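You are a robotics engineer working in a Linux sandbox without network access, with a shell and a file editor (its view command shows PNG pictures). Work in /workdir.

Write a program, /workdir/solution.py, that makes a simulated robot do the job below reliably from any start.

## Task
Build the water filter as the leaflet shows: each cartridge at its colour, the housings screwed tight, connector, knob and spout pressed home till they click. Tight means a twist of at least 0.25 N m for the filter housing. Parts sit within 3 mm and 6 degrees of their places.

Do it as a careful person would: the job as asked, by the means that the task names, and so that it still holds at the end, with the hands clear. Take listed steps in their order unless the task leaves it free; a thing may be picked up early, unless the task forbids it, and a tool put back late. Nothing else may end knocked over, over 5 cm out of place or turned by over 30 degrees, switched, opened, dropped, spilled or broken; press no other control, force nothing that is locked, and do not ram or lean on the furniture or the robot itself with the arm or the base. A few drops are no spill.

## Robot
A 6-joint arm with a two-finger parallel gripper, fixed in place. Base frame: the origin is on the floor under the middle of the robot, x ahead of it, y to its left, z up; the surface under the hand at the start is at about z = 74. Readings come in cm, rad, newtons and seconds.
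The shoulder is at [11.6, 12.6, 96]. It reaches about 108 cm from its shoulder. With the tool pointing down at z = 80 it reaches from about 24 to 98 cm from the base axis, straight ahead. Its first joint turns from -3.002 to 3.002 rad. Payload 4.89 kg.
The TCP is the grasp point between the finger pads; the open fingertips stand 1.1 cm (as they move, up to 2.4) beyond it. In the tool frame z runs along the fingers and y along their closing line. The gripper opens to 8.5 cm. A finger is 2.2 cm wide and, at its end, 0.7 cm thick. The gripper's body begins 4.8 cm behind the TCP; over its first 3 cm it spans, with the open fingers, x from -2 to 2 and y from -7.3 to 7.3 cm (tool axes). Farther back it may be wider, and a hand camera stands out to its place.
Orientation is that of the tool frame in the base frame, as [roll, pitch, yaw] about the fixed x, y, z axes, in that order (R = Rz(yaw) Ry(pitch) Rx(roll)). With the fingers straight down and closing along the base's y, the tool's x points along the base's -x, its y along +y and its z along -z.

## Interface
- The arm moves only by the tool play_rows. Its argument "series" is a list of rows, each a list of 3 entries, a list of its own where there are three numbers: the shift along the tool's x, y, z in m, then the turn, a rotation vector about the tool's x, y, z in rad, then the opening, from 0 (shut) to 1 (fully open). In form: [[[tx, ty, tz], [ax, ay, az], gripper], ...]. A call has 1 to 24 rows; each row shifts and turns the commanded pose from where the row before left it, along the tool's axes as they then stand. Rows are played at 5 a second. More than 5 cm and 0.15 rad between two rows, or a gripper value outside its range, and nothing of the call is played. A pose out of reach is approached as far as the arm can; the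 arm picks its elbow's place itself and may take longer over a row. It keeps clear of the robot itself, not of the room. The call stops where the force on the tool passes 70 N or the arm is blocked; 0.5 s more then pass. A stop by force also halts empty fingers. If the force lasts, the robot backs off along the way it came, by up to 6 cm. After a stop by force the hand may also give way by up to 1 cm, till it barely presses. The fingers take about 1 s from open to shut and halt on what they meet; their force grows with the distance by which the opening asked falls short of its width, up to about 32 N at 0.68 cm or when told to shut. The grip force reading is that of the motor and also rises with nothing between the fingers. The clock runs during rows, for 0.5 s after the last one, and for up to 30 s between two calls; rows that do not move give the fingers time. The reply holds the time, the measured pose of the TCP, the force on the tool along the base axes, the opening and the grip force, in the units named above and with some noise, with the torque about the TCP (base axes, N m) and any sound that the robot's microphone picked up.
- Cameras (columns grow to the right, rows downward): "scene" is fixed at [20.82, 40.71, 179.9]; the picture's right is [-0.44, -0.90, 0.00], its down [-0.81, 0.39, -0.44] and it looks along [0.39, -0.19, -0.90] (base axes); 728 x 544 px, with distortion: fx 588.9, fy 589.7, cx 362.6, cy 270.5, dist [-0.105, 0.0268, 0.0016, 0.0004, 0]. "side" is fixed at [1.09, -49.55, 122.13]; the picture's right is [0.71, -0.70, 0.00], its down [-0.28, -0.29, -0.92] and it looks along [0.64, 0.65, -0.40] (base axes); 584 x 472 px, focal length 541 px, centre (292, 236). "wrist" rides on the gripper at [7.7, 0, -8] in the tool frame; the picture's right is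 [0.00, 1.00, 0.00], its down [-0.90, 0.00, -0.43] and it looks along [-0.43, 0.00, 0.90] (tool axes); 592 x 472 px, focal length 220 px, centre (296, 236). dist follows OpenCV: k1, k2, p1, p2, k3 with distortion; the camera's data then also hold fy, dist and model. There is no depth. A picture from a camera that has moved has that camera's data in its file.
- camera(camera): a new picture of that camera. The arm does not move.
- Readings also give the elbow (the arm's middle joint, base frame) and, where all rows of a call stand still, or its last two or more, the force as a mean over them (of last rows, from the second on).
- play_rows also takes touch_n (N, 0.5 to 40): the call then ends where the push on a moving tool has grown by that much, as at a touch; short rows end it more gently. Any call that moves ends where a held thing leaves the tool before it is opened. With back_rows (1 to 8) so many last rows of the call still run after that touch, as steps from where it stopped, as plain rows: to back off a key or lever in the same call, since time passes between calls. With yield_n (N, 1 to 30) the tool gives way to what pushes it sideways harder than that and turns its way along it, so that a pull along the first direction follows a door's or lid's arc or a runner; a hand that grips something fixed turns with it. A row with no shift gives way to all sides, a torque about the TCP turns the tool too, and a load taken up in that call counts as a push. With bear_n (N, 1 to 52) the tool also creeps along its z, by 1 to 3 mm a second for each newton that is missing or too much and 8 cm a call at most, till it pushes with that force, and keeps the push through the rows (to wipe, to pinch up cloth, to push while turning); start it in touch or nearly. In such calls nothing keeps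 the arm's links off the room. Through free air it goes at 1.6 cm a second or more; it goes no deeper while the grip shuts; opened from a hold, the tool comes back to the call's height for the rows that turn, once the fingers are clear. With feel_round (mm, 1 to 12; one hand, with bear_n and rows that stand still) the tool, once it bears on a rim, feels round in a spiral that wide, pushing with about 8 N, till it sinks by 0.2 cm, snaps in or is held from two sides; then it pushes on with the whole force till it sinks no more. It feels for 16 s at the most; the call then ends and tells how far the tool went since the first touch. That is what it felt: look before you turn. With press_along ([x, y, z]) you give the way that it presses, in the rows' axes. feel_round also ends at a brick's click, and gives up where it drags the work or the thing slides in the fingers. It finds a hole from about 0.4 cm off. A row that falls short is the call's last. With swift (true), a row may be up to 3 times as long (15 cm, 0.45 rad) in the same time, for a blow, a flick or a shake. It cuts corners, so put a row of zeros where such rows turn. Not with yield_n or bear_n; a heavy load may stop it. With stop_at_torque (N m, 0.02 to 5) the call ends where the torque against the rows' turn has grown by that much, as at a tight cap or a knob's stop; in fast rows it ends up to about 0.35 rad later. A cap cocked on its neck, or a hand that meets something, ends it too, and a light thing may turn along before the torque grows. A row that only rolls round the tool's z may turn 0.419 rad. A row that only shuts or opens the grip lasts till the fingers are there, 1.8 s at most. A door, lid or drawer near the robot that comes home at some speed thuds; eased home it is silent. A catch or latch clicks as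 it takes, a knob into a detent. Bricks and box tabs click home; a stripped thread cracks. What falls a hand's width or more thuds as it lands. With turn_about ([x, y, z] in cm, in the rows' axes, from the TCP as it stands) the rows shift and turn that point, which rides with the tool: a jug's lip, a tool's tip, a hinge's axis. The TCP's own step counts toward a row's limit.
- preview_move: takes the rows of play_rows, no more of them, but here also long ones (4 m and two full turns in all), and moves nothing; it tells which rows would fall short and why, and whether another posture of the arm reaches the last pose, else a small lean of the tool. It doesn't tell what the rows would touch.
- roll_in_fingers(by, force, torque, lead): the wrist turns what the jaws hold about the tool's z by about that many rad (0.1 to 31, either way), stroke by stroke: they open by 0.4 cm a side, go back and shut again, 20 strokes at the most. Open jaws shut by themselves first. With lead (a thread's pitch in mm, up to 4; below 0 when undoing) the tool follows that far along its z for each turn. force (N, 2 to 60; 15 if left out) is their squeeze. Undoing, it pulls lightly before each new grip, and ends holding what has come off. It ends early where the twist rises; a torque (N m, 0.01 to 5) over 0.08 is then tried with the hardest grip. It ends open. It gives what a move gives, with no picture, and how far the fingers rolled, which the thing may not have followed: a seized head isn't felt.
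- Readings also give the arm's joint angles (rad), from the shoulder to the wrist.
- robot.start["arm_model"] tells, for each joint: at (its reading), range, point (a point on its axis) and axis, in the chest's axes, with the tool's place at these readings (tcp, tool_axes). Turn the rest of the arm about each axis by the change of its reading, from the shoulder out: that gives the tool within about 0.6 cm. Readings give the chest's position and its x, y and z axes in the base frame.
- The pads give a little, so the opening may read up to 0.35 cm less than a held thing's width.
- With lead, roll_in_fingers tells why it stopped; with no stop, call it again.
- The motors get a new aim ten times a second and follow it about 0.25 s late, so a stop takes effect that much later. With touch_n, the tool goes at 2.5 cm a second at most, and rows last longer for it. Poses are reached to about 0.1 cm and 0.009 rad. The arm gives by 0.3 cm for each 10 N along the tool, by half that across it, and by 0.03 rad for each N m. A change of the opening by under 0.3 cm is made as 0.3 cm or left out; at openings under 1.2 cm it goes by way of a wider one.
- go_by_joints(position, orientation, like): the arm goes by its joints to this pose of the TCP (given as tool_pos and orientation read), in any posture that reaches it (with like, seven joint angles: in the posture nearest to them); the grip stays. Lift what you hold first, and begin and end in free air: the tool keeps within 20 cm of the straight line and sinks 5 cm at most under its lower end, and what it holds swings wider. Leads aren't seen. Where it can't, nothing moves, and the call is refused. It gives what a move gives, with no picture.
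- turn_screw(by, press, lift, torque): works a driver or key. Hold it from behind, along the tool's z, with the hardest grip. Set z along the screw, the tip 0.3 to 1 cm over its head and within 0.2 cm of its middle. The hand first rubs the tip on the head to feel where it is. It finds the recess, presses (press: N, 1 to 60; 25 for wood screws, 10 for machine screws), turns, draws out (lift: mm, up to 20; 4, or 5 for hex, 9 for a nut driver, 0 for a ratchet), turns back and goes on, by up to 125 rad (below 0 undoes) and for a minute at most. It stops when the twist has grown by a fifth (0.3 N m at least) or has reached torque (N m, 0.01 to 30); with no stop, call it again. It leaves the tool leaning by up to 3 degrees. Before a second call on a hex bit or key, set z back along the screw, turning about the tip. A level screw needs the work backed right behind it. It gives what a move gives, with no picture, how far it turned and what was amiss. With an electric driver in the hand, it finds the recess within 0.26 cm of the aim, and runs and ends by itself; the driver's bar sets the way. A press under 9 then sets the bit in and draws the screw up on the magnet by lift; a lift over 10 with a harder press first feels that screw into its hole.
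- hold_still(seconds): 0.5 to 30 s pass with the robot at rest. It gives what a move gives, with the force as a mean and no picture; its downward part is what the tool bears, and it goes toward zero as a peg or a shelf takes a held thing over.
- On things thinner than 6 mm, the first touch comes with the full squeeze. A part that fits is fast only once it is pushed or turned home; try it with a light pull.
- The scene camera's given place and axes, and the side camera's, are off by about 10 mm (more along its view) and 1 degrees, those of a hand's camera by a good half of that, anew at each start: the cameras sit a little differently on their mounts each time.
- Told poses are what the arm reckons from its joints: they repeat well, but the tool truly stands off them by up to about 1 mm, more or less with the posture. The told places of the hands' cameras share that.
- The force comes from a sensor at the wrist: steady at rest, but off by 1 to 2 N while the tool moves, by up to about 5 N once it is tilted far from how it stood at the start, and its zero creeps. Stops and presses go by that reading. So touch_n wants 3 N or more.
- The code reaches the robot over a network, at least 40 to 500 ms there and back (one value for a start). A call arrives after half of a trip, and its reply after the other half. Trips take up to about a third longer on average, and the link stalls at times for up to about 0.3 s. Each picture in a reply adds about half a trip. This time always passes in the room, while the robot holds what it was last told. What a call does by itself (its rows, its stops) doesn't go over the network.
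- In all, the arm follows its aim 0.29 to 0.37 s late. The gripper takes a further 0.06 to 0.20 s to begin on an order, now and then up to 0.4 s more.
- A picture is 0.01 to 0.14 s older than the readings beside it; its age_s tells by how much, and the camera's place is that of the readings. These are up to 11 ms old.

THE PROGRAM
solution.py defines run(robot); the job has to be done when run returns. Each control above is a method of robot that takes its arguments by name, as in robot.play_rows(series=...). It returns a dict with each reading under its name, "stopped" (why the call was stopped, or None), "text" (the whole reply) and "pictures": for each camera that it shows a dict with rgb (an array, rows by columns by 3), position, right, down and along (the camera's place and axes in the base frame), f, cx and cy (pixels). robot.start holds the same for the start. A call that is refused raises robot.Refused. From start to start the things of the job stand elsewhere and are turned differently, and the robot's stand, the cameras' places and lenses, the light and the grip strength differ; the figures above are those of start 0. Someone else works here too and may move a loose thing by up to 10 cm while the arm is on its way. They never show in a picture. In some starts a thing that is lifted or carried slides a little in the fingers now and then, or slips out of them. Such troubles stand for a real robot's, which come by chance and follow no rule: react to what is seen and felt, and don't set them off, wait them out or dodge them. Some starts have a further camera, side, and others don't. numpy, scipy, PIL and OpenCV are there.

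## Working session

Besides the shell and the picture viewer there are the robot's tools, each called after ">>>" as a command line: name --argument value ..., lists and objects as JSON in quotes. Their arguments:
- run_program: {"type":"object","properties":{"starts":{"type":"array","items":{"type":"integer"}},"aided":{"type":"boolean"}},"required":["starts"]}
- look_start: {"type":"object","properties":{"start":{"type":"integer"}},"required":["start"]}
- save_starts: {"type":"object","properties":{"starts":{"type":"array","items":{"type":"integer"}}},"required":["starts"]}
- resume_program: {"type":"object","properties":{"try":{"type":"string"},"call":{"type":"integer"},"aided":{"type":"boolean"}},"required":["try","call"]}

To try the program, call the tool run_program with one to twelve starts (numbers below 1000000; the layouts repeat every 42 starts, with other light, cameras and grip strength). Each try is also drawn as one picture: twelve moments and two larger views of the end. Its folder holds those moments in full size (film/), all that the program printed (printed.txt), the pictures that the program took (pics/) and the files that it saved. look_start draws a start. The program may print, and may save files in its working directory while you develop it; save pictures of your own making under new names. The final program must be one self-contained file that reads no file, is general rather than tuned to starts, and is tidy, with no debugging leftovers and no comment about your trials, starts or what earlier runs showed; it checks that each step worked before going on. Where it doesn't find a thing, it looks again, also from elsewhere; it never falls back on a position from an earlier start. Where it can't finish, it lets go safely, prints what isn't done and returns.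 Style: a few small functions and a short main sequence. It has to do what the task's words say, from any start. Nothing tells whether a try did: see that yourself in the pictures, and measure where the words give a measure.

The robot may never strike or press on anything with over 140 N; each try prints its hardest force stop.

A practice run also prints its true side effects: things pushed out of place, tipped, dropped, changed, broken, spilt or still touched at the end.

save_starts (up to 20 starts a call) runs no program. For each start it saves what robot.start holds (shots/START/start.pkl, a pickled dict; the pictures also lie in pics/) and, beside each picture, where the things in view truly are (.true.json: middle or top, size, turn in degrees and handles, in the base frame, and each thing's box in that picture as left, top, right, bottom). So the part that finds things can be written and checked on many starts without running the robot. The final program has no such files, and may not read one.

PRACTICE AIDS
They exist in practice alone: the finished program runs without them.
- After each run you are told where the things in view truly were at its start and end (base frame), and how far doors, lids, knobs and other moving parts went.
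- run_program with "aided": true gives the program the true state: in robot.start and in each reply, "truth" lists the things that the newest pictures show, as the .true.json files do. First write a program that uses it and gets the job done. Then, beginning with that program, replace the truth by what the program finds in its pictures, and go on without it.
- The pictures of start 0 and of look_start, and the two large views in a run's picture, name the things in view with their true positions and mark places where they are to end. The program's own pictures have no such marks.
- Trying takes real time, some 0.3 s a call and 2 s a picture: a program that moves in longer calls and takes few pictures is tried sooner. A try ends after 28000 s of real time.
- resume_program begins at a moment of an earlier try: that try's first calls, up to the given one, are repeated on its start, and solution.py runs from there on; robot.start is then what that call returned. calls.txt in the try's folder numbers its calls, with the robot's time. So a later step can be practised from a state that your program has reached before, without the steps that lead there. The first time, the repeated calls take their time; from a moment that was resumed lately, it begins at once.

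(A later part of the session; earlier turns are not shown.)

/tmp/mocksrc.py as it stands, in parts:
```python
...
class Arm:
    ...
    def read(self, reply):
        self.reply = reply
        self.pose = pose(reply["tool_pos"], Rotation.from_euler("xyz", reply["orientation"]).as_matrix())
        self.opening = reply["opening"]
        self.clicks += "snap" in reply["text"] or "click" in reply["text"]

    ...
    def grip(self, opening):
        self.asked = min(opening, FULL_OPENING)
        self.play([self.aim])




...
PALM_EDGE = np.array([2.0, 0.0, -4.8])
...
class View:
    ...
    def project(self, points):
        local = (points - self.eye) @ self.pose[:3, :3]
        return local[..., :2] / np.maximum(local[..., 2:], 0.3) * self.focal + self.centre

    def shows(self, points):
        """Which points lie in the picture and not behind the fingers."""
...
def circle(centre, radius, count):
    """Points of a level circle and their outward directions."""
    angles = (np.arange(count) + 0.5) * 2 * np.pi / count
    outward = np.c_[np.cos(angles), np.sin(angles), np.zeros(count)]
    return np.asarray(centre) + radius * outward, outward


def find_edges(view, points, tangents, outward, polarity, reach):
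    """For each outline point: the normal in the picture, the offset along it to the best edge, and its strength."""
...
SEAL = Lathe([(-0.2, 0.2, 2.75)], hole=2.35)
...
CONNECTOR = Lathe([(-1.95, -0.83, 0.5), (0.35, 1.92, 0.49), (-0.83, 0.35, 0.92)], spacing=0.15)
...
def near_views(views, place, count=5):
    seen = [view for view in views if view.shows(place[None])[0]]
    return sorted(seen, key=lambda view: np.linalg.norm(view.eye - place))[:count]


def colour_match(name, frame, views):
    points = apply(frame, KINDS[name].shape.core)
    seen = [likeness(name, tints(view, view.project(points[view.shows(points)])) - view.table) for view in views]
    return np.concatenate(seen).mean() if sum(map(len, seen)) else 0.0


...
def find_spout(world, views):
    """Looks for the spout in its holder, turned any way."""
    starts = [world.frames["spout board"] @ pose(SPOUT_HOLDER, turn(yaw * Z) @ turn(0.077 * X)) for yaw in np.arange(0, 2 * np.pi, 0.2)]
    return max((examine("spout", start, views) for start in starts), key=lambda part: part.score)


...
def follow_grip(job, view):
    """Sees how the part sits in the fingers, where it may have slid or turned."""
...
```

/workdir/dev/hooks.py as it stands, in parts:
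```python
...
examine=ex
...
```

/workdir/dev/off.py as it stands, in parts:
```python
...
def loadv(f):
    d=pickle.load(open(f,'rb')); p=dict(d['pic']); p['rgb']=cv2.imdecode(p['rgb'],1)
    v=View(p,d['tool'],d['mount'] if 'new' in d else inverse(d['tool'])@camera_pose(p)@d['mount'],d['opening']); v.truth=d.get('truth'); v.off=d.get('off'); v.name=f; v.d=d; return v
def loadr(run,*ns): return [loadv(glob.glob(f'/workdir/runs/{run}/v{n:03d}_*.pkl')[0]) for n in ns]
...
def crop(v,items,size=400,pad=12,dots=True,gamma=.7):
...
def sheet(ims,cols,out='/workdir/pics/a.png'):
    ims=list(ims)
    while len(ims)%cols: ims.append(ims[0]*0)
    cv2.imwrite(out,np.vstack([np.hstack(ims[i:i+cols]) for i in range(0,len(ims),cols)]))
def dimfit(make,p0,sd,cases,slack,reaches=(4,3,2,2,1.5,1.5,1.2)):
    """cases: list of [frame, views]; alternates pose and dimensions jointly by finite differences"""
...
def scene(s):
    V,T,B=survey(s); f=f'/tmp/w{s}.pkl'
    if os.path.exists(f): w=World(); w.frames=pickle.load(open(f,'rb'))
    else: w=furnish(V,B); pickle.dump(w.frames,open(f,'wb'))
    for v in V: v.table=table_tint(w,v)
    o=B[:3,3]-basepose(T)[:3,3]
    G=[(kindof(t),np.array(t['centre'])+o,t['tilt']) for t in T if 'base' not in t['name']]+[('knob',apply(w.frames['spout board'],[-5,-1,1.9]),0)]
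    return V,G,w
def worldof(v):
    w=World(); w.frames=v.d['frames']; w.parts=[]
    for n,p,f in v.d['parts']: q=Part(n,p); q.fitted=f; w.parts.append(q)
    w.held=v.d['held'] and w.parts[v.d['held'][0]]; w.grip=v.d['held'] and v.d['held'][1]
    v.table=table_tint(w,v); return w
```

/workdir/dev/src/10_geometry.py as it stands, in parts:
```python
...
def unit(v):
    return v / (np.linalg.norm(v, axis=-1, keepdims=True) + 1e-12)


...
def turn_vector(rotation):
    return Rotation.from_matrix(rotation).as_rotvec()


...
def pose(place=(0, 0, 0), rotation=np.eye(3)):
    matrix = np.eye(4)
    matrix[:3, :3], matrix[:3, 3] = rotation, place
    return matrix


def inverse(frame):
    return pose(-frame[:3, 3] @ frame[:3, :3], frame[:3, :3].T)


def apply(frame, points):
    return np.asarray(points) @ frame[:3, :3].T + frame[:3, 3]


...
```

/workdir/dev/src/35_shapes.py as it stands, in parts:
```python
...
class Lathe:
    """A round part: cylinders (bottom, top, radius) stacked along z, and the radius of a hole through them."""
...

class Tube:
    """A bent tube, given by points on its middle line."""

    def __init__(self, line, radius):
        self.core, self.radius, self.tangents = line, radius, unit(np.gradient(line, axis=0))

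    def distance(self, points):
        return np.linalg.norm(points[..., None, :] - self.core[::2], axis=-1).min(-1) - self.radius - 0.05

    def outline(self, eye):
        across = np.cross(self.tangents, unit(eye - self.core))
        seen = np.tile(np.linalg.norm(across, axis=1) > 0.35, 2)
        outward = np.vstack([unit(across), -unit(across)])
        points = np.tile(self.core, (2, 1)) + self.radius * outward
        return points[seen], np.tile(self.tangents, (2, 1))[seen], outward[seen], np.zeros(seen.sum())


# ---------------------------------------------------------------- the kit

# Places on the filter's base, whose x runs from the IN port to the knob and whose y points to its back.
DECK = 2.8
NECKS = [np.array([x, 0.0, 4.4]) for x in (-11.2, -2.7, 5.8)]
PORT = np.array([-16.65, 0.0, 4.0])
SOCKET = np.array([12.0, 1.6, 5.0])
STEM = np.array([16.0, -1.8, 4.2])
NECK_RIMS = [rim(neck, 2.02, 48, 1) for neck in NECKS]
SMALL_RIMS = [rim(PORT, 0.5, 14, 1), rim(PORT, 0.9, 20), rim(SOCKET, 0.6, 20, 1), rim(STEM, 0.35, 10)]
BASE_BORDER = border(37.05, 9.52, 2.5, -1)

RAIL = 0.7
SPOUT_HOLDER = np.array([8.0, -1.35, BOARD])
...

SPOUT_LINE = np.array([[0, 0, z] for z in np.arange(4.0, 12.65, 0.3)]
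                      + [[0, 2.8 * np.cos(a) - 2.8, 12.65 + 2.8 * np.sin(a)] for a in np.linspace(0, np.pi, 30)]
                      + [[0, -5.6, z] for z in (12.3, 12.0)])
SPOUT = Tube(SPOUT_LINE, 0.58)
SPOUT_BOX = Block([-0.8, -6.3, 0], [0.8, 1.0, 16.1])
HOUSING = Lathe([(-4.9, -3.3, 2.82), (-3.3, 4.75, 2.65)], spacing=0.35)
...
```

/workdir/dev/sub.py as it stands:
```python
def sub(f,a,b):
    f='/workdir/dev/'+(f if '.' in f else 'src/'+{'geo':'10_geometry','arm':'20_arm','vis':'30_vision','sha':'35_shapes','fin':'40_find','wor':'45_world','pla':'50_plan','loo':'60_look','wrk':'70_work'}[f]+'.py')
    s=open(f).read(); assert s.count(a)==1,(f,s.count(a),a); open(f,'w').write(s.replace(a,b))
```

View /workdir/pics/a.png

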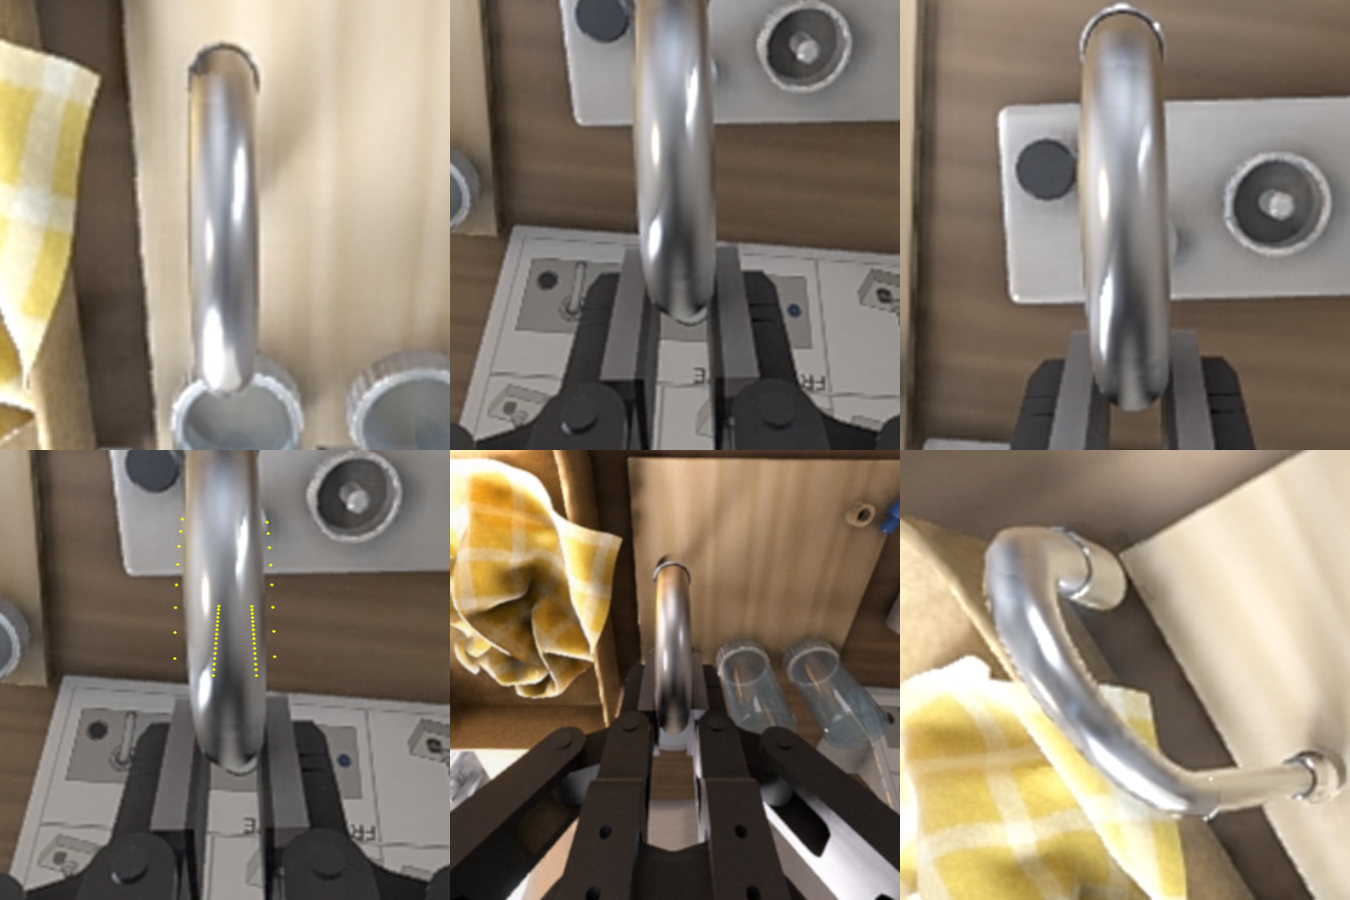

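```bash
cd /workdir/dev; python3 - <<'E'
from sub import sub
s=open('src/35_shapes.py').read()
a=s.index('class Tube'); b=s.index('# ---------------------------------------------------------------- the kit')
s=s[:a]+'''class Tube:
    """A tube that bends in the y-z plane, given by points on its middle line, with round fittings as (shape, place)."""

    def __init__(self, line, radius, fittings):
        self.core, self.radius, self.fittings = line, radius, fittings
        bend, ring = np.cross(X, unit(np.gradient(line, axis=0))), circle(0, 1, 24)[1]
        self.normals = (ring[:, :1] * X + ring[:, 1:2] * bend[:, None]).reshape(-1, 3)
        self.skin = np.repeat(line, len(ring), axis=0) + radius * self.normals

    def distance(self, points):
        return np.linalg.norm(points[..., None, :] - self.core[::2], axis=-1).min(-1) - self.radius - 0.05

    def hides(self, points, eye):
        way, offset = unit(eye - points)[:, None], self.core[2:-2] - points[:, None]
        ahead = np.maximum((offset * way).sum(2, keepdims=True), 0)
        return (np.linalg.norm(offset - ahead * way, axis=2) < self.radius - 0.015).any(1)

    def outline(self, eye):
        rays = unit(eye - self.skin)
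        grazed = np.abs((self.normals * rays).sum(1)) < 0.13
        edges = [(self.skin[grazed], unit(np.cross(self.normals, rays)[grazed]), self.normals[grazed], np.zeros(grazed.sum()))]
        for shape, place in self.fittings:
            points, *rest = shape.outline(eye - place)
            edges.append((points + place, *rest))
        edges = list(map(np.concatenate, zip(*edges)))
        hidden = np.any([self.hides(edges[0], eye)] + [shape.hides(edges[0] - place, eye - place) for shape, place in self.fittings], axis=0)
        return tuple(column[~hidden] for column in edges)


'''+s[b:]
a=s.index('SPOUT_LINE ='); b=s.index('SPOUT_BOX')
s=s[:a]+'''SPOUT_LINE = np.array([[0, 0, z] for z in np.arange(3.7, 12.6, 0.3)]
                      + [[0, 2.8 * np.cos(a) - 2.8, 12.65 + 2.8 * np.sin(a)] for a in np.linspace(0, np.pi, 45)])
SPOUT = Tube(SPOUT_LINE, 0.58, [(Lathe([(1.75, 3.7, 0.8)]), 0 * Y), (Lathe([(11.3, 12.5, 0.7)], spacing=0.15), -5.6 * Y)])
'''+s[b:]
open('src/35_shapes.py','w').write(s)
E
cat > m21.py <<'E'
from off import *
def make(p):
    r,top,R,s0,s1,sr,n0,n1,nr=p
    line=np.array([[0,0,z] for z in np.linspace(3.7,top-.25,30)]+[[0,R*np.cos(a)-R,top+R*np.sin(a)] for a in np.linspace(0,np.pi,45)])
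    return Tube(line,r,[(Lathe([(s0,s1,sr)]),0*Y),(Lathe([(n0,n1,nr)],spacing=.15),-2*R*Y)])
cases=[]; ims=[]
V=loadr('015_start0',37,38,39); w=worldof(V[2]); p=[p for p in w.parts if p.name=='spout'][0]; cases.append([p.pose,V,[.3,.3,.03,.05,.05,.05]])
for s in (126,127,128,129,130,131):
    V,G,w=scene(s); p=find_spout(w,V); print(p.score); cases.append([p.pose,near_views(V,p.place+12*Z,4),[.3,.3,.03,.05,.05,.05]])
P=dimfit(make,[.58,12.65,2.8,1.75,3.7,.8,11.3,12.5,.7],[.05,.2,.1,.2,.2,.1,.3,.3,.1],cases,None)
S=make(P)
for c in cases[:3]:
    for v in c[1][:3]: ims.append(crop(v,[(S,c[0])],400,15))
sheet(ims[:8],4)
E
timeout 500 python3 m21.py
```

```text
0.49972928194570343
0.5924500825831978
0.4577825286891552
0.5396454907203379
0.486329346897258
0.5351083173375206
dims [ 0.566 12.609  2.806  1.756  4.061  0.764 11.343 12.584  0.659] sd [0.003 0.021 0.006 0.072 0.05  0.011 0.036 0.036 0.009] match 0.79
```

View /workdir/pics/a.png

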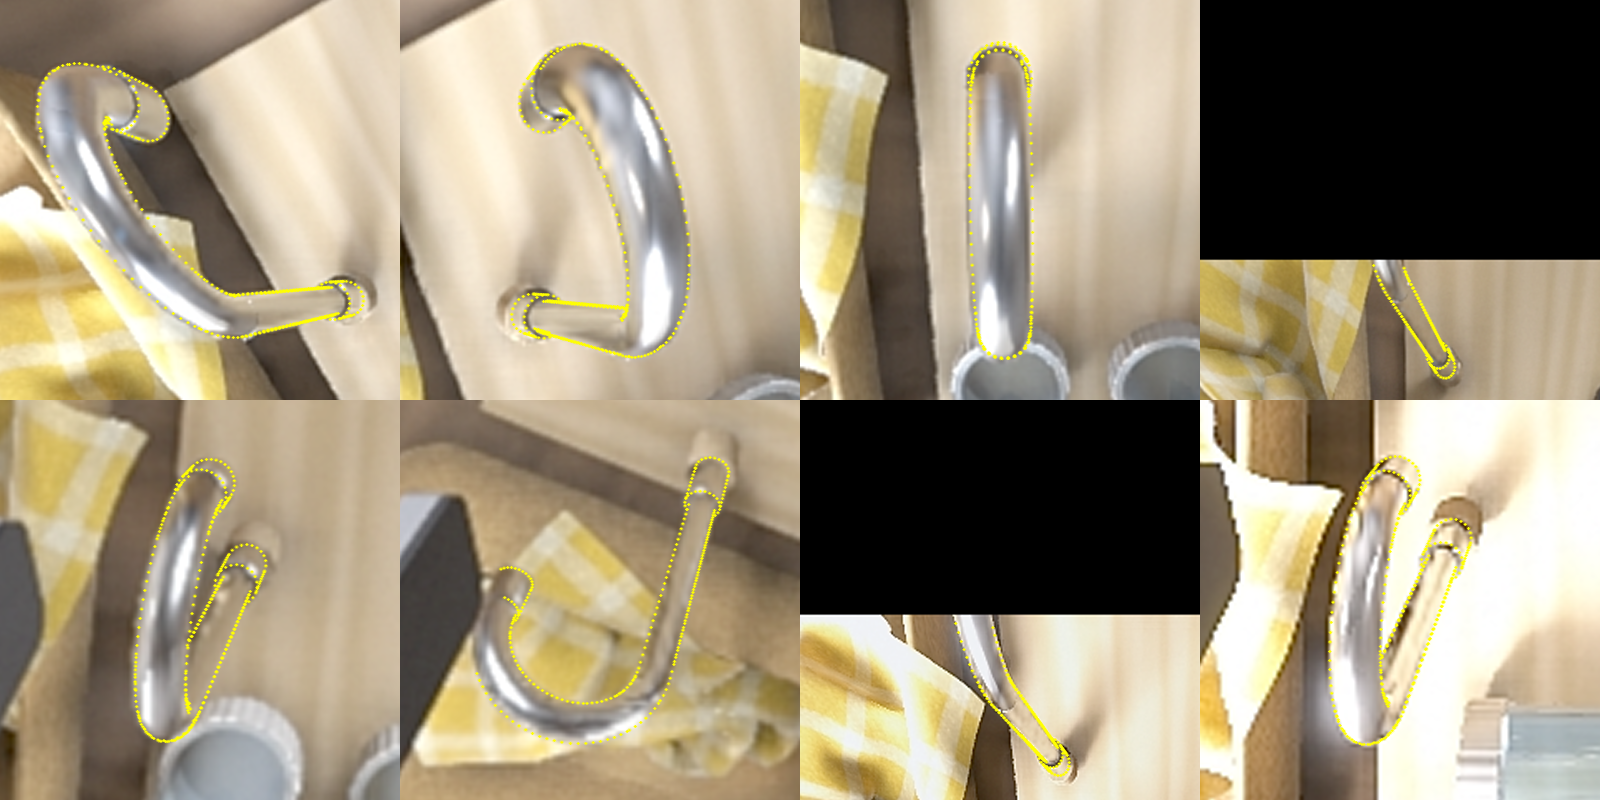

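```bash
cd /workdir/dev; python3 - <<'E'
from sub import sub
sub('sha','np.arange(3.7, 12.6, 0.3)','np.arange(3.6, 12.5, 0.3)')
sub('sha','12.65 + 2.8','12.6 + 2.8')
sub('sha','Tube(SPOUT_LINE, 0.58, [(Lathe([(1.75, 3.7, 0.8)]), 0 * Y), (Lathe([(11.3, 12.5, 0.7)]','Tube(SPOUT_LINE, 0.565, [(Lathe([(1.75, 4.05, 0.76)]), 0 * Y), (Lathe([(11.35, 12.58, 0.66)]')
E
cat > m21.py <<'E'
from off import *
class J: pass
def inhand(v,grip=None):
    w=worldof(v); j=J(); j.held=w.held; j.grip=w.grip if grip is None else grip; j.arm=J(); j.arm.opening=v.opening; j.held.pose=v.tool@j.grip; g0=j.grip.copy()
    follow_grip(j,v); s=examine(j.held.name,j.held.pose,[v],slack=[.01]*6,reaches=(1.5,)).score
    print(v.name[-25:],round(s,2),j.grip[:3,3]-g0[:3,3],np.degrees(turn_vector(j.grip[:3,:3]@g0[:3,:3].T))); return j,g0
if __name__=='__main__':
    ims=[]
    V=loadr('015_start0',40,41)
    for v in V:
        j,g=inhand(v,V[0].d['held'][1]); ims.append(crop(v,[(SPOUT,j.held.pose)],400,15))
    for v in loadr('015_start0',24,28,29):
        j,g=inhand(v); ims+=[crop(v,[(CONNECTOR,v.tool@g)],400,15,dots=False),crop(v,[(CONNECTOR,j.held.pose)],400,15)]
    sheet(ims[:8],4)
E
timeout 500 python3 m21.py
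```

```text
5_start0/v040_line_up.pkl 0.65 [-2.504 -0.006 -0.074] [  0.506 -15.466  -1.194]
5_start0/v041_line_up.pkl 0.48 [-3.195 -0.007  0.279] [  0.409 -15.254  -1.747]
_start0/v024_set_down.pkl 0.66 [ 0.167 -0.023 -0.014] [0.019 7.252 0.272]
5_start0/v028_line_up.pkl 0.57 [-0.003 -0.05   0.112] [ 0.044  4.728 -0.067]
5_start0/v029_line_up.pkl 0.44 [-0.007 -0.003  0.005] [-0.003  0.344  0.004]
```

View /workdir/pics/a.png

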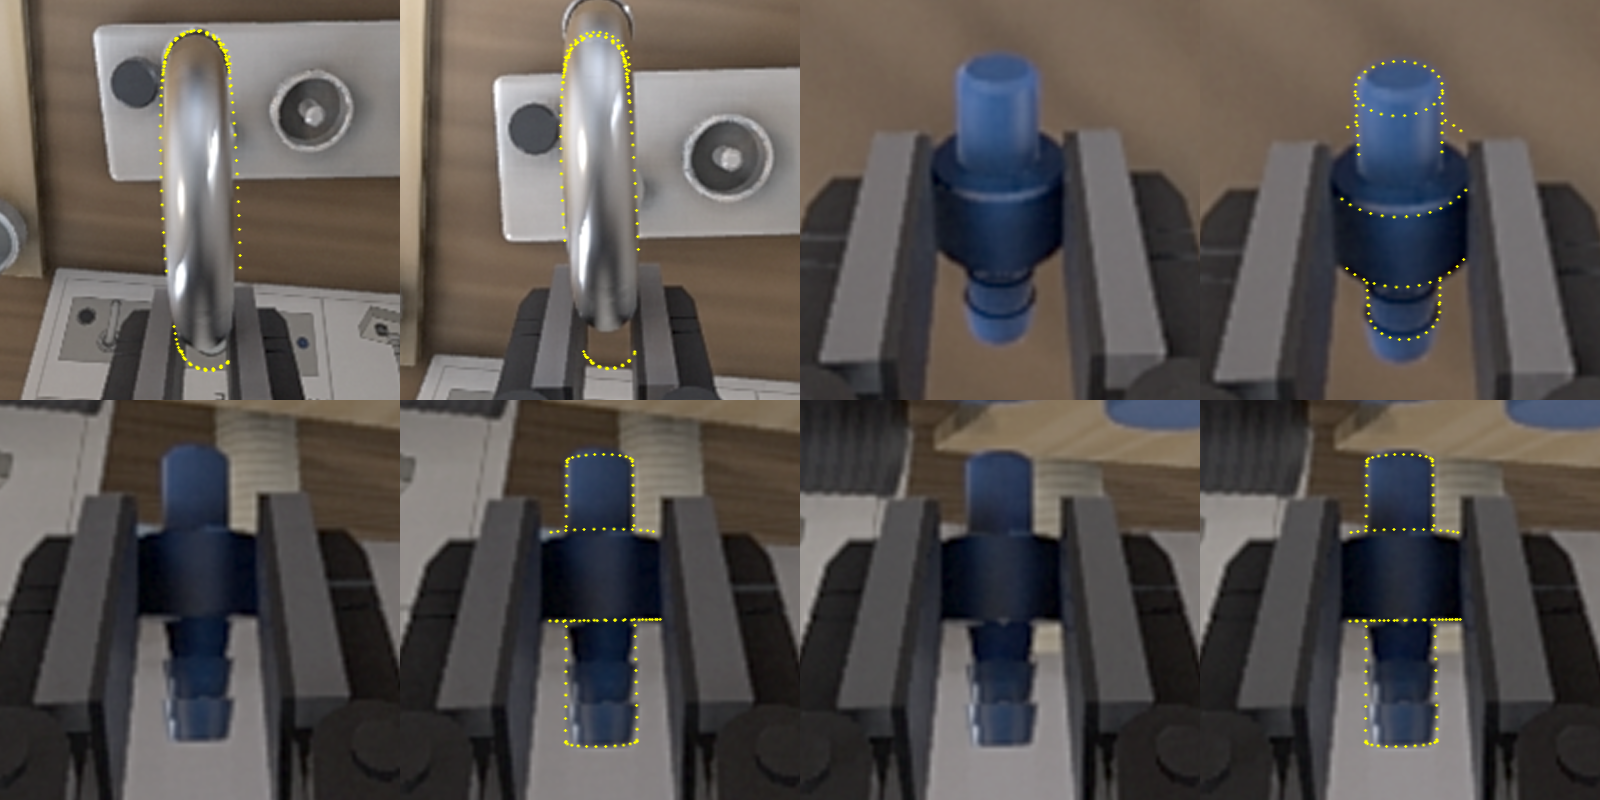

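```bash
cd /workdir/dev; cat > m22.py <<'E'
from m21 import *
def show(v,shape,f,size=520,pad=15):
    im=crop(v,[(shape,f)],size,pad,dots=False)
    P,T,O,pol=shape.outline(apply(inverse(f),v.eye)); Pw=apply(f,P); px=v.project(Pw)
    c=(px.max(0)+px.min(0))/2; h=(px.max(0)-px.min(0)).max()/2+pad; k=size/(2*h); ok=v.shows(Pw)
    n,o,s=find_edges(v,Pw[ok],T[ok]@f[:3,:3].T,O[ok]@f[:3,:3].T,pol[ok],3)
    for p,nn,oo,ss in zip(px[ok],n,o,s):
        a=(p-c)*k+size/2; b=(p+nn*oo-c)*k+size/2
        cv2.line(im,tuple((a*16).astype(int).tolist()),tuple((b*16).astype(int).tolist()),(0,0,255),1,cv2.LINE_AA,4)
        cv2.circle(im,tuple((a*16).astype(int).tolist()),18,(0,255,255) if ss>.03 else (255,0,0),-1,cv2.LINE_AA,4)
    return im
if __name__=='__main__':
    V=loadr('015_start0',39,40,41); g=V[1].d['held'][1]; ims=[]
    for v in V[1:]:
        worldof(v); ims.append(show(v,SPOUT,v.tool@g)); p=examine('spout',v.tool@g,[v],slack=[.1,.1,.1,.04,.04,.01],reaches=(7,5,4,3,2,1.5)); print(p.score,colour_match('spout',p.pose,[v]),(inverse(v.tool)@p.pose-g)[:3,3])
    ims.append(show(v,SPOUT,p.pose))
    sheet(ims,3)
E
timeout 500 python3 m22.py
```

```text
0.39393618467757957 0.9281880345090708 [-0.012  0.004  0.058]
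0.37309927000574583 0.8474452325320393 [ 0.012  0.001 -0.051]
```

View /workdir/pics/a.png

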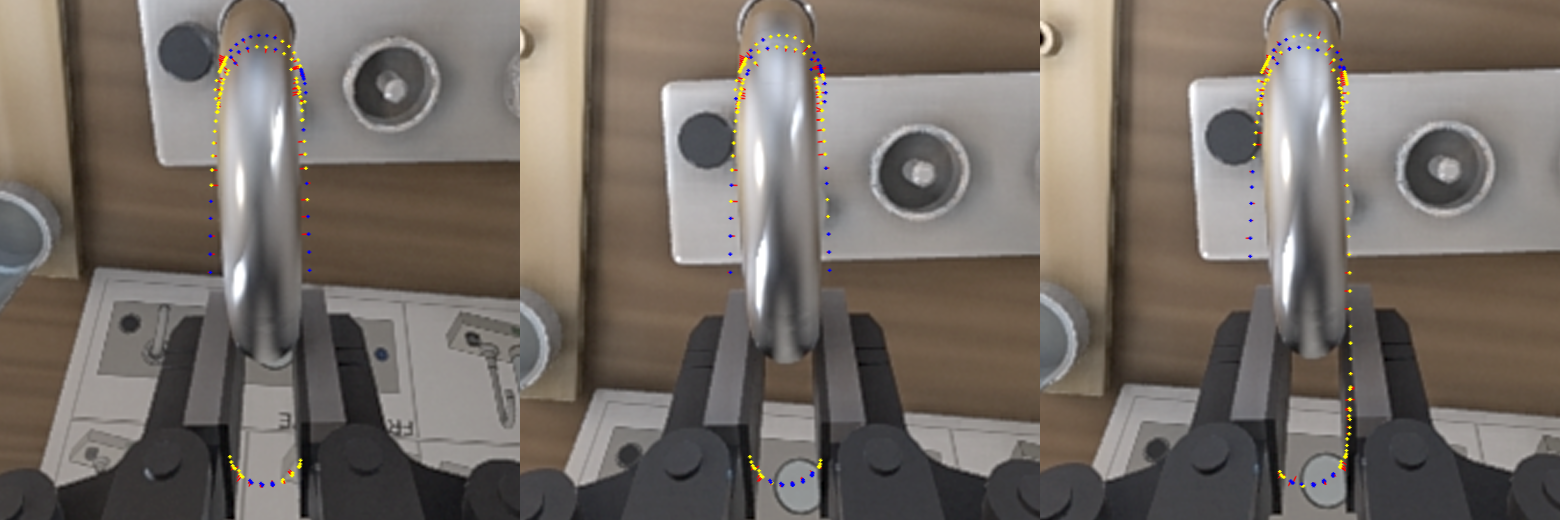

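```bash
cd /workdir/dev; cat > m23.py <<'E'
from m22 import *
V=loadr('015_start0',39,40,41); g=V[1].d['held'][1]
w=worldof(V[0]); p=[p for p in w.parts if p.name=='spout'][0]
t=tru(V[0],'filter spout')[0]; c=apply(inverse(p.pose),t['centre']); print(t,c)
for v in V[1:]:
    t=tru(v,'filter spout')[0]; print(t,apply(inverse(v.tool),t['centre'])-apply(g,c))
    for dz in np.arange(0,3,.5):
        q=examine('spout',v.tool@pose(dz*Z)@g,[v],slack=[.3,.3,.3,.05,.05,.01],reaches=(9,7,5,4,3,2,1.5)); G=inverse(v.tool)@q.pose; print(dz,round(q.score,2),(G-g)[:3,3],np.degrees(turn_vector(G[:3,:3]@g[:3,:3].T)))
E
timeout 500 python3 m23.py; grep -A6 "^264" ../runs/015_start0/err.txt; for s in 0 1 2 3 5 31; do echo $s; grep inhand ../runs/015_start$s/log.txt | cut -d' ' -f2,4- | awk 'NR%2==1'; done
```

```text
{'name': 'filter spout', 'centre': [56.3, -22.5, 82.9], 'size': [1.6, 7.2, 16.1], 'yaw': -90.0, 'tilt': 4, 'foot_top_z': [74.6, 91.1]} [ 0.053 -2.819  8.296]
{'name': 'filter spout', 'centre': [56.6, 8.1, 90.2], 'size': [1.6, 7.2, 16.1], 'yaw': -83.0, 'tilt': 1, 'foot_top_z': [82.1, 98.3]} [ 0.507 -0.036  2.013]
264.2 pick 6 touch_n False [-0.02 0.00 -2.18] [0.03 -0.05 -0.04] [ 3. -8. -5.]
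266.0 pick 1 False [0.00 0.00 0.00] [-0.11 0.03 -0.02] [-2. -1. -1.]
267.4 pick 2 False [0.00 0.00 2.50] [-0.04 0.03 -0.03] [ 2. -0. -1.]
270.7 line_up 11 False [1.11 31.03 6.66] [0.02 -0.00 -0.02] [ 1. -1.  5.]
273.3 line_up 4 False [1.07 0.16 -2.88] [0.03 -0.02 -0.01] [-4.  7. -0.]
275.3 line_up 2 False [0.12 0.04 -0.82] [-0.08 0.05 -0.00] [-2. -3.  1.]
276.8 line_up 2 False [0.05 -0.03 0.00] [0.03 -0.01 -0.00] [-2. -1.  1.]
0
#18 0.72 [0.03 -0.00 0.03] deg 1.14 
#24 0.65 [0.17 -0.02 -0.01] deg 7.26 err[0.07 -0.05 -0.04] t97/85
#29 0.49 [-0.01 -0.00 0.00] deg 0.34 err[-0.05 0.32 -0.02] t0/3
#35 0.66 [0.02 -0.01 0.00] deg 0.90 err[-0.00 0.01 0.04] t1/0
#41 0.82 [0.01 -0.00 -0.01] deg 0.44 err[0.02 1.23 -0.43] t0/15
1
#18 0.76 [0.07 -0.11 -0.02] deg 2.18 err[-0.08 -0.13 -0.00] t2/0
#24 0.67 [-0.02 0.16 -0.05] deg 2.51 err[-0.06 -0.07 -0.05] t2/1
#30 0.69 [-0.01 0.07 0.29] deg 3.44 err[0.07 0.03 -0.30] t3/0
#36 0.76 [0.06 0.00 -0.05] deg 0.21 err[-0.08 -0.15 0.04] t0/0
#42 0.86 [0.05 0.01 0.01] deg 0.97 err[-0.03 -0.01 0.04] t91/90
#50 0.78 [0.01 0.00 -0.02] deg 0.16 err[-0.10 -0.01 -0.10] t0/180
2
#18 0.69 [0.06 -0.13 -0.01] deg 2.32 err[0.01 -0.01 0.03] t2/1
#24 0.77 [0.04 -0.14 -0.05] deg 2.22 err[0.02 -0.09 0.03] t2/1
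#30 0.78 [-0.14 0.12 -0.10] deg 1.08 err[-0.04 -0.12 0.14] t1/1
#36 0.77 [0.05 -0.00 -0.09] deg 0.18 err[0.06 -0.06 0.03] t1/0
#44 0.89 [0.10 -0.01 -0.00] deg 0.13 err[0.01 0.11 0.07] t0/0
#49 0.76 [0.03 -0.01 -0.04] deg 0.10 err[-0.05 -0.07 0.06] t0/0
3
#18 0.69 [0.05 0.16 0.01] deg 0.39 err[0.08 -0.14 0.09] t0/0
#24 0.66 [0.02 0.00 -0.04] deg 0.21 err[0.08 -0.15 -0.03] t0/0
#30 0.89 [-0.01 0.00 0.03] deg 3.42 err[0.04 -0.05 0.04] t4/4
#36 0.64 [0.02 0.01 -0.10] deg 0.54 err[0.08 -0.12 -0.09] t1/0
5
#18 0.68 [0.07 -0.14 -0.04] deg 1.71 err[0.02 -0.06 -0.12] t2/2
#24 0.61 [-0.02 0.09 -0.03] deg 1.31 err[0.04 -0.02 -0.22] t1/1
#30 0.69 [0.06 0.15 -0.14] deg 4.59 err[0.07 -0.08 -0.07] t4/4
#36 0.70 [0.06 -0.00 -0.08] deg 0.01 err[0.03 -0.05 -0.06] t0/0
#42 0.80 [0.01 -0.00 -0.05] deg 0.07 err[-0.02 -0.06 -0.06] t0/0
31
#18 0.71 [0.18 -0.19 0.07] deg 1.30 err[0.08 -0.06 0.14] t1/4
#24 0.71 [0.01 -0.06 0.24] deg 4.50 err[-0.10 0.07 -0.27] t4/1
#30 0.60 [0.00 -0.14 -0.02] deg 1.49 err[0.03 -0.04 0.01] t2/1
#36 0.60 [0.12 -0.04 -0.16] deg 0.34 err[0.10 -0.11 0.10] t0/0
#42 0.66 [0.04 -0.07 -0.08] deg 0.09 err[0.10 -0.06 -0.00] t0/0Traceback (most recent call last):
  File "/workdir/dev/m23.py", line 8, in <module>
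    q=examine('spout',v.tool@pose(dz*Z)@g,[v],slack=[.3,.3,.3,.05,.05,.01],reaches=(9,7,5,4,3,2,1.5)); G=inverse(v.tool)@q.pose; print(dz,round(q.score,2),(G-g)[:3,3],np.degrees(turn_vector(G[:3,:3]@g[:3,:3].T)))
  File "<string>", line 159, in examine
  File "<string>", line 149, in colour_match
AttributeError: 'View' object has no attribute 'table'
```

```bash
cd /workdir/dev; sed -i 's/^    t=tru(v,.filter spout.)\[0\]; print(t,apply/    worldof(v); t=tru(v,"filter spout")[0]; print(t,apply/' m23.py; timeout 500 python3 m23.py | tail -14
```

```text
{'name': 'filter spout', 'centre': [56.6, 8.1, 90.2], 'size': [1.6, 7.2, 16.1], 'yaw': -83.0, 'tilt': 1, 'foot_top_z': [82.1, 98.3]} [ 0.507 -0.036  2.013]
0.0 0.44 [-0.056 -0.008  0.161] [-0.244  0.588  0.059]
0.5 0.39 [-0.001 -0.29   0.457] [ 1.29  -0.164 -0.333]
1.0 0.5 [ 0.055 -0.181  0.813] [ 0.548 -0.373 -0.262]
1.5 0.61 [ 0.107 -0.237  1.082] [ 1.017 -2.459 -0.324]
2.0 0.66 [ 0.215 -0.144  1.174] [ 0.411 -1.895 -0.167]
2.5 0.78 [ 0.196 -0.163  1.728] [ 0.488 -1.913 -0.186]
{'name': 'filter spout', 'centre': [55.8, 8.1, 88.6], 'size': [1.6, 7.2, 16.1], 'yaw': -83.0, 'tilt': 15, 'foot_top_z': [79.9, 97.2]} [0.539 0.013 1.944]
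0.0 0.38 [-0.035 -0.178  0.009] [ 0.583  0.649 -0.256]
0.5 0.39 [-0.058 -0.014  0.748] [-0.117 -0.051 -0.181]
1.0 0.36 [ 0.026 -0.009  0.831] [-0.112  0.507 -0.25 ]
1.5 0.33 [ 0.008 -0.22   1.582] [ 0.501  0.453 -0.283]
2.0 0.45 [ 0.059 -0.274  2.093] [ 0.741 -1.018 -0.592]
2.5 0.34 [ 0.018 -0.203  2.534] [ 0.519  0.296 -0.473]
```

View /workdir/runs/015_start0/film.png

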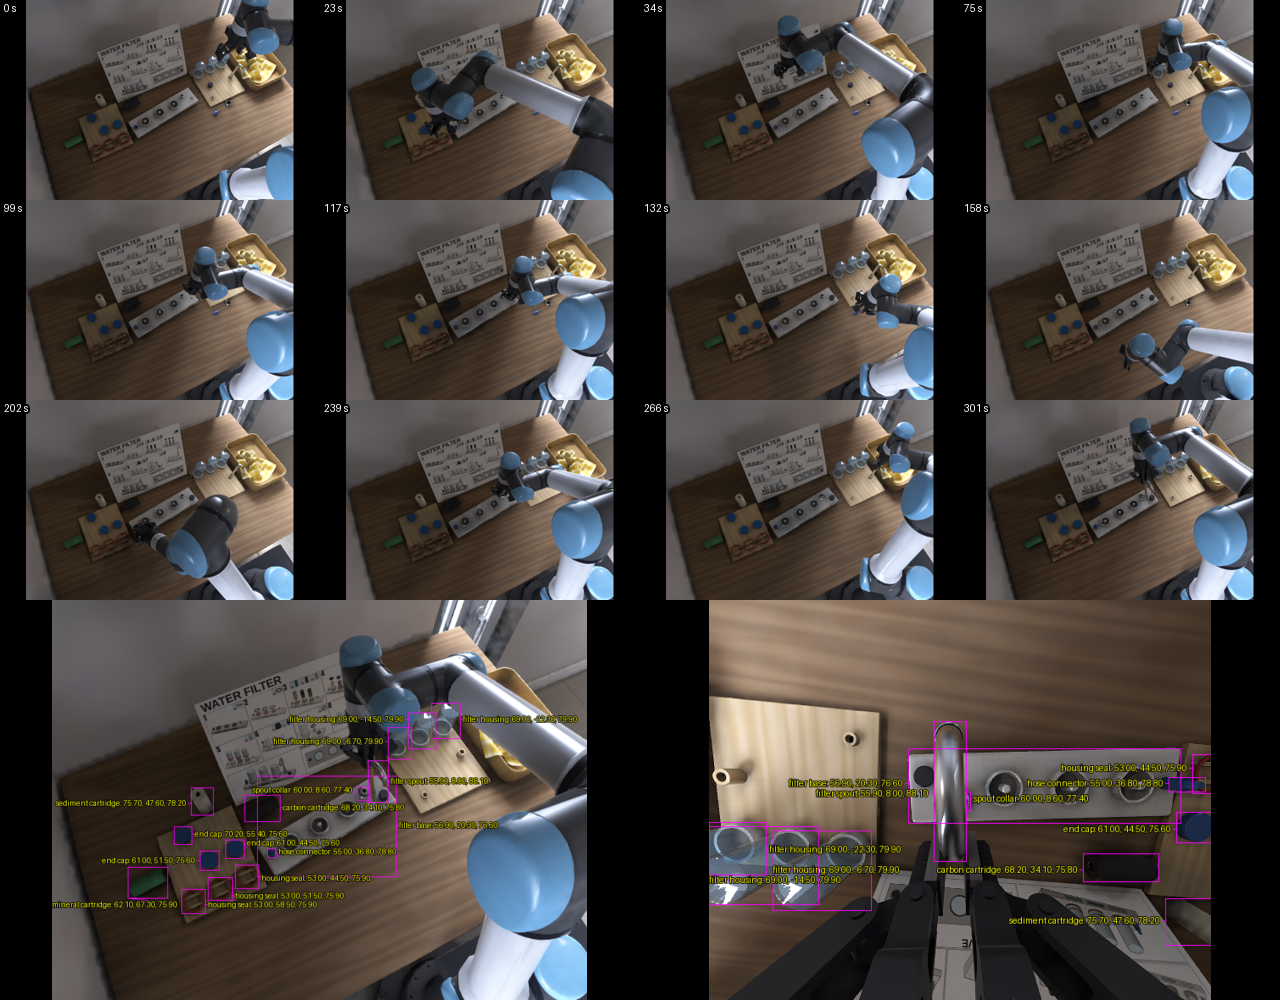

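```bash
cd /workdir/dev; cat > m23.py <<'E'
from m22 import *
ims=[]
for r,n in (('015_start1',18),('015_start1',30),('015_start31',24),('015_start5',30),('015_start2',18),('015_start3',18)):
    v=loadr(r,n)[0]; j,g=inhand(v); print(j.grip[:3,3]); ims.append(show(v,SEAL,j.held.pose,500))
sheet(ims,3)
E
timeout 500 python3 m23.py
```

```text
5_start1/v018_line_up.pkl 0.74 [ 0.07  -0.107 -0.021] [-1.779 -1.253  0.008]
[0.106 2.513 2.195]
5_start1/v030_line_up.pkl 0.7 [-0.01   0.072  0.291] [ 3.14  -1.413 -0.122]
[-0.091 -2.548  2.492]
_start31/v024_line_up.pkl 0.7 [ 0.013 -0.058  0.236] [-4.477 -0.502  0.019]
[-0.029  2.562  2.453]
5_start5/v030_line_up.pkl 0.7 [ 0.059  0.153 -0.137] [ 4.59  -0.19  -0.255]
[ 0.158 -2.467  2.118]
5_start2/v018_line_up.pkl 0.69 [ 0.058 -0.126 -0.006] [-2.321 -0.078  0.015]
[0.05  2.494 2.216]
5_start3/v018_line_up.pkl 0.7 [0.049 0.163 0.012] [ 0.177 -0.343 -0.004]
[ 0.042 -2.457  2.25 ]
```

View /workdir/pics/a.png

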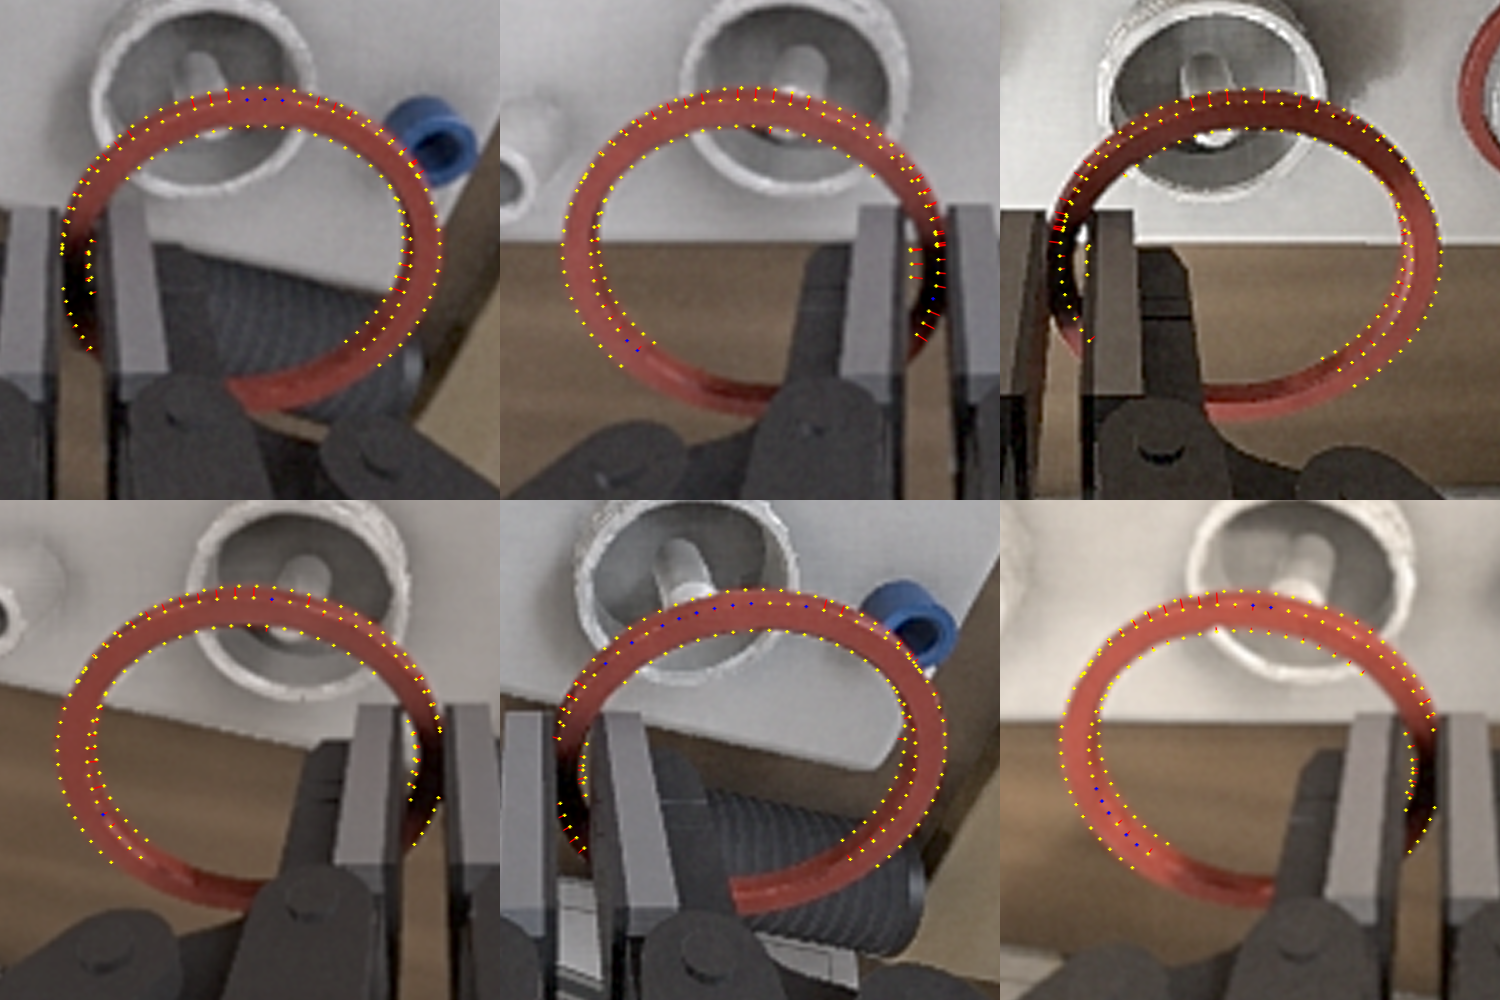

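```bash
cd /workdir/dev; python3 - <<'E'
from sub import sub
sub('sha','class Tube:','''class Ring(Lathe):
    """A ring of round cord."""

    def __init__(self, middle, cord):
        super().__init__([(-cord, cord, middle + cord)], middle - cord)
        self.core, self.outward = circle(0, middle, 80)

    def outline(self, eye):
        tangents = np.cross(Z, self.outward)
        across = unit(np.cross(tangents, eye - self.core))
        outward = np.vstack([across, -across])
        return np.tile(self.core, (2, 1)) + self.top * outward, np.tile(tangents, (2, 1)), outward, np.zeros(len(outward))


class Tube:''')
sub('vis','''            clear |= np.abs(apply(inverse(self.tool), points)[..., 1]) < self.opening / 2 - 0.1
            clear &= row < self.project(apply(self.tool, PALM_EDGE))[1]
''','''            clear |= np.abs(apply(inverse(self.tool), points)[..., 1]) < self.opening / 2 - 0.1
            clear &= row < self.project(apply(self.tool, PALM_EDGE))[1]
''')
E
cat > m23.py <<'E'
from m22 import *
def cases_of(name,runs):
    out=[]
    for r in runs:
        F=sorted(glob.glob(f'/workdir/runs/{r}/v*.pkl'))
        for k,f in enumerate(F):
            if f.endswith('_pick.pkl'):
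                v=loadv(F[k+1]); w=worldof(v)
                if w.held and w.held.name==name:
                    V=[loadv(x) for x in F[k-2:k+1]]; p=worldof(V[2]).parts[v.d['held'][0]]
                    out.append(([p.pose,V,[.3,.3,.3,.1,.1,.1]],[v.tool@w.grip,[v],[.15,.15,.15,.05,.05,.05]]))
    return out
if __name__=='__main__':
    C=cases_of('seal',['015_start1','015_start2','015_start5','015_start31'])
    dimfit(lambda p:Ring(*p),[2.55,.2],[.1,.1],[c[0] for c in C],None)
    dimfit(lambda p:Ring(*p),[2.55,.2],[.1,.1],[c[1] for c in C],None)
    for c in C: print((inverse(c[1][1][0].tool)@c[1][0])[:3,2:].T.ravel())
    C=cases_of('connector',['015_start0'])
    mk=lambda p:Lathe([(p[0],p[1],p[2]),(p[3],p[4],p[5]),(p[1],p[3],p[6])],spacing=.15)
    P=dimfit(mk,[-1.95,-.83,.47,.35,1.92,.43,.92],[.1,.01,.1,.1,.1,.1,.1],[c[k] for c in C for k in (0,1)],None,(6,5,4,3,2,2,1.5,1.5))
    sheet([show(v,mk(P),c[k][0],400) for c in C for k in (0,1) for v in c[k][1]],4)
E
timeout 500 python3 m23.py
```

```text
dims [2.596 0.248] sd [0.003 0.002] match 0.95
dims [2.606 0.258] sd [0.011 0.004] match 0.86
[ 0.012 -0.016 -1.     0.045  2.54   2.234]
[ 0.006  0.021 -1.    -0.026 -2.471  2.243]
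[ 0.011  0.006 -1.    -0.045 -2.463  2.298]
[-0.009 -0.017 -1.     0.001  2.479  2.203]
[-0.01  -0.013 -1.    -0.009  2.478  2.175]
[-0.012  0.005 -1.    -0.045 -2.492  2.079]
[-0.002 -0.009 -1.     0.033  2.514  2.338]
[ 0.006  0.005 -1.    -0.063 -2.497  2.316]
[-0.003  0.052 -0.999  0.034 -2.517  2.266]
[ 0.022 -0.017 -1.     0.043  2.513  2.283]
[ 0.014 -0.01  -1.     0.015  2.459  2.263]
[-0.004 -0.002 -1.     0.044  2.449  2.239]
dims [-2.05  -0.828  0.508  0.315  1.844  0.426  0.875] sd [0.023 0.01  0.011 0.021 0.024 0.012 0.016] match 0.8
```

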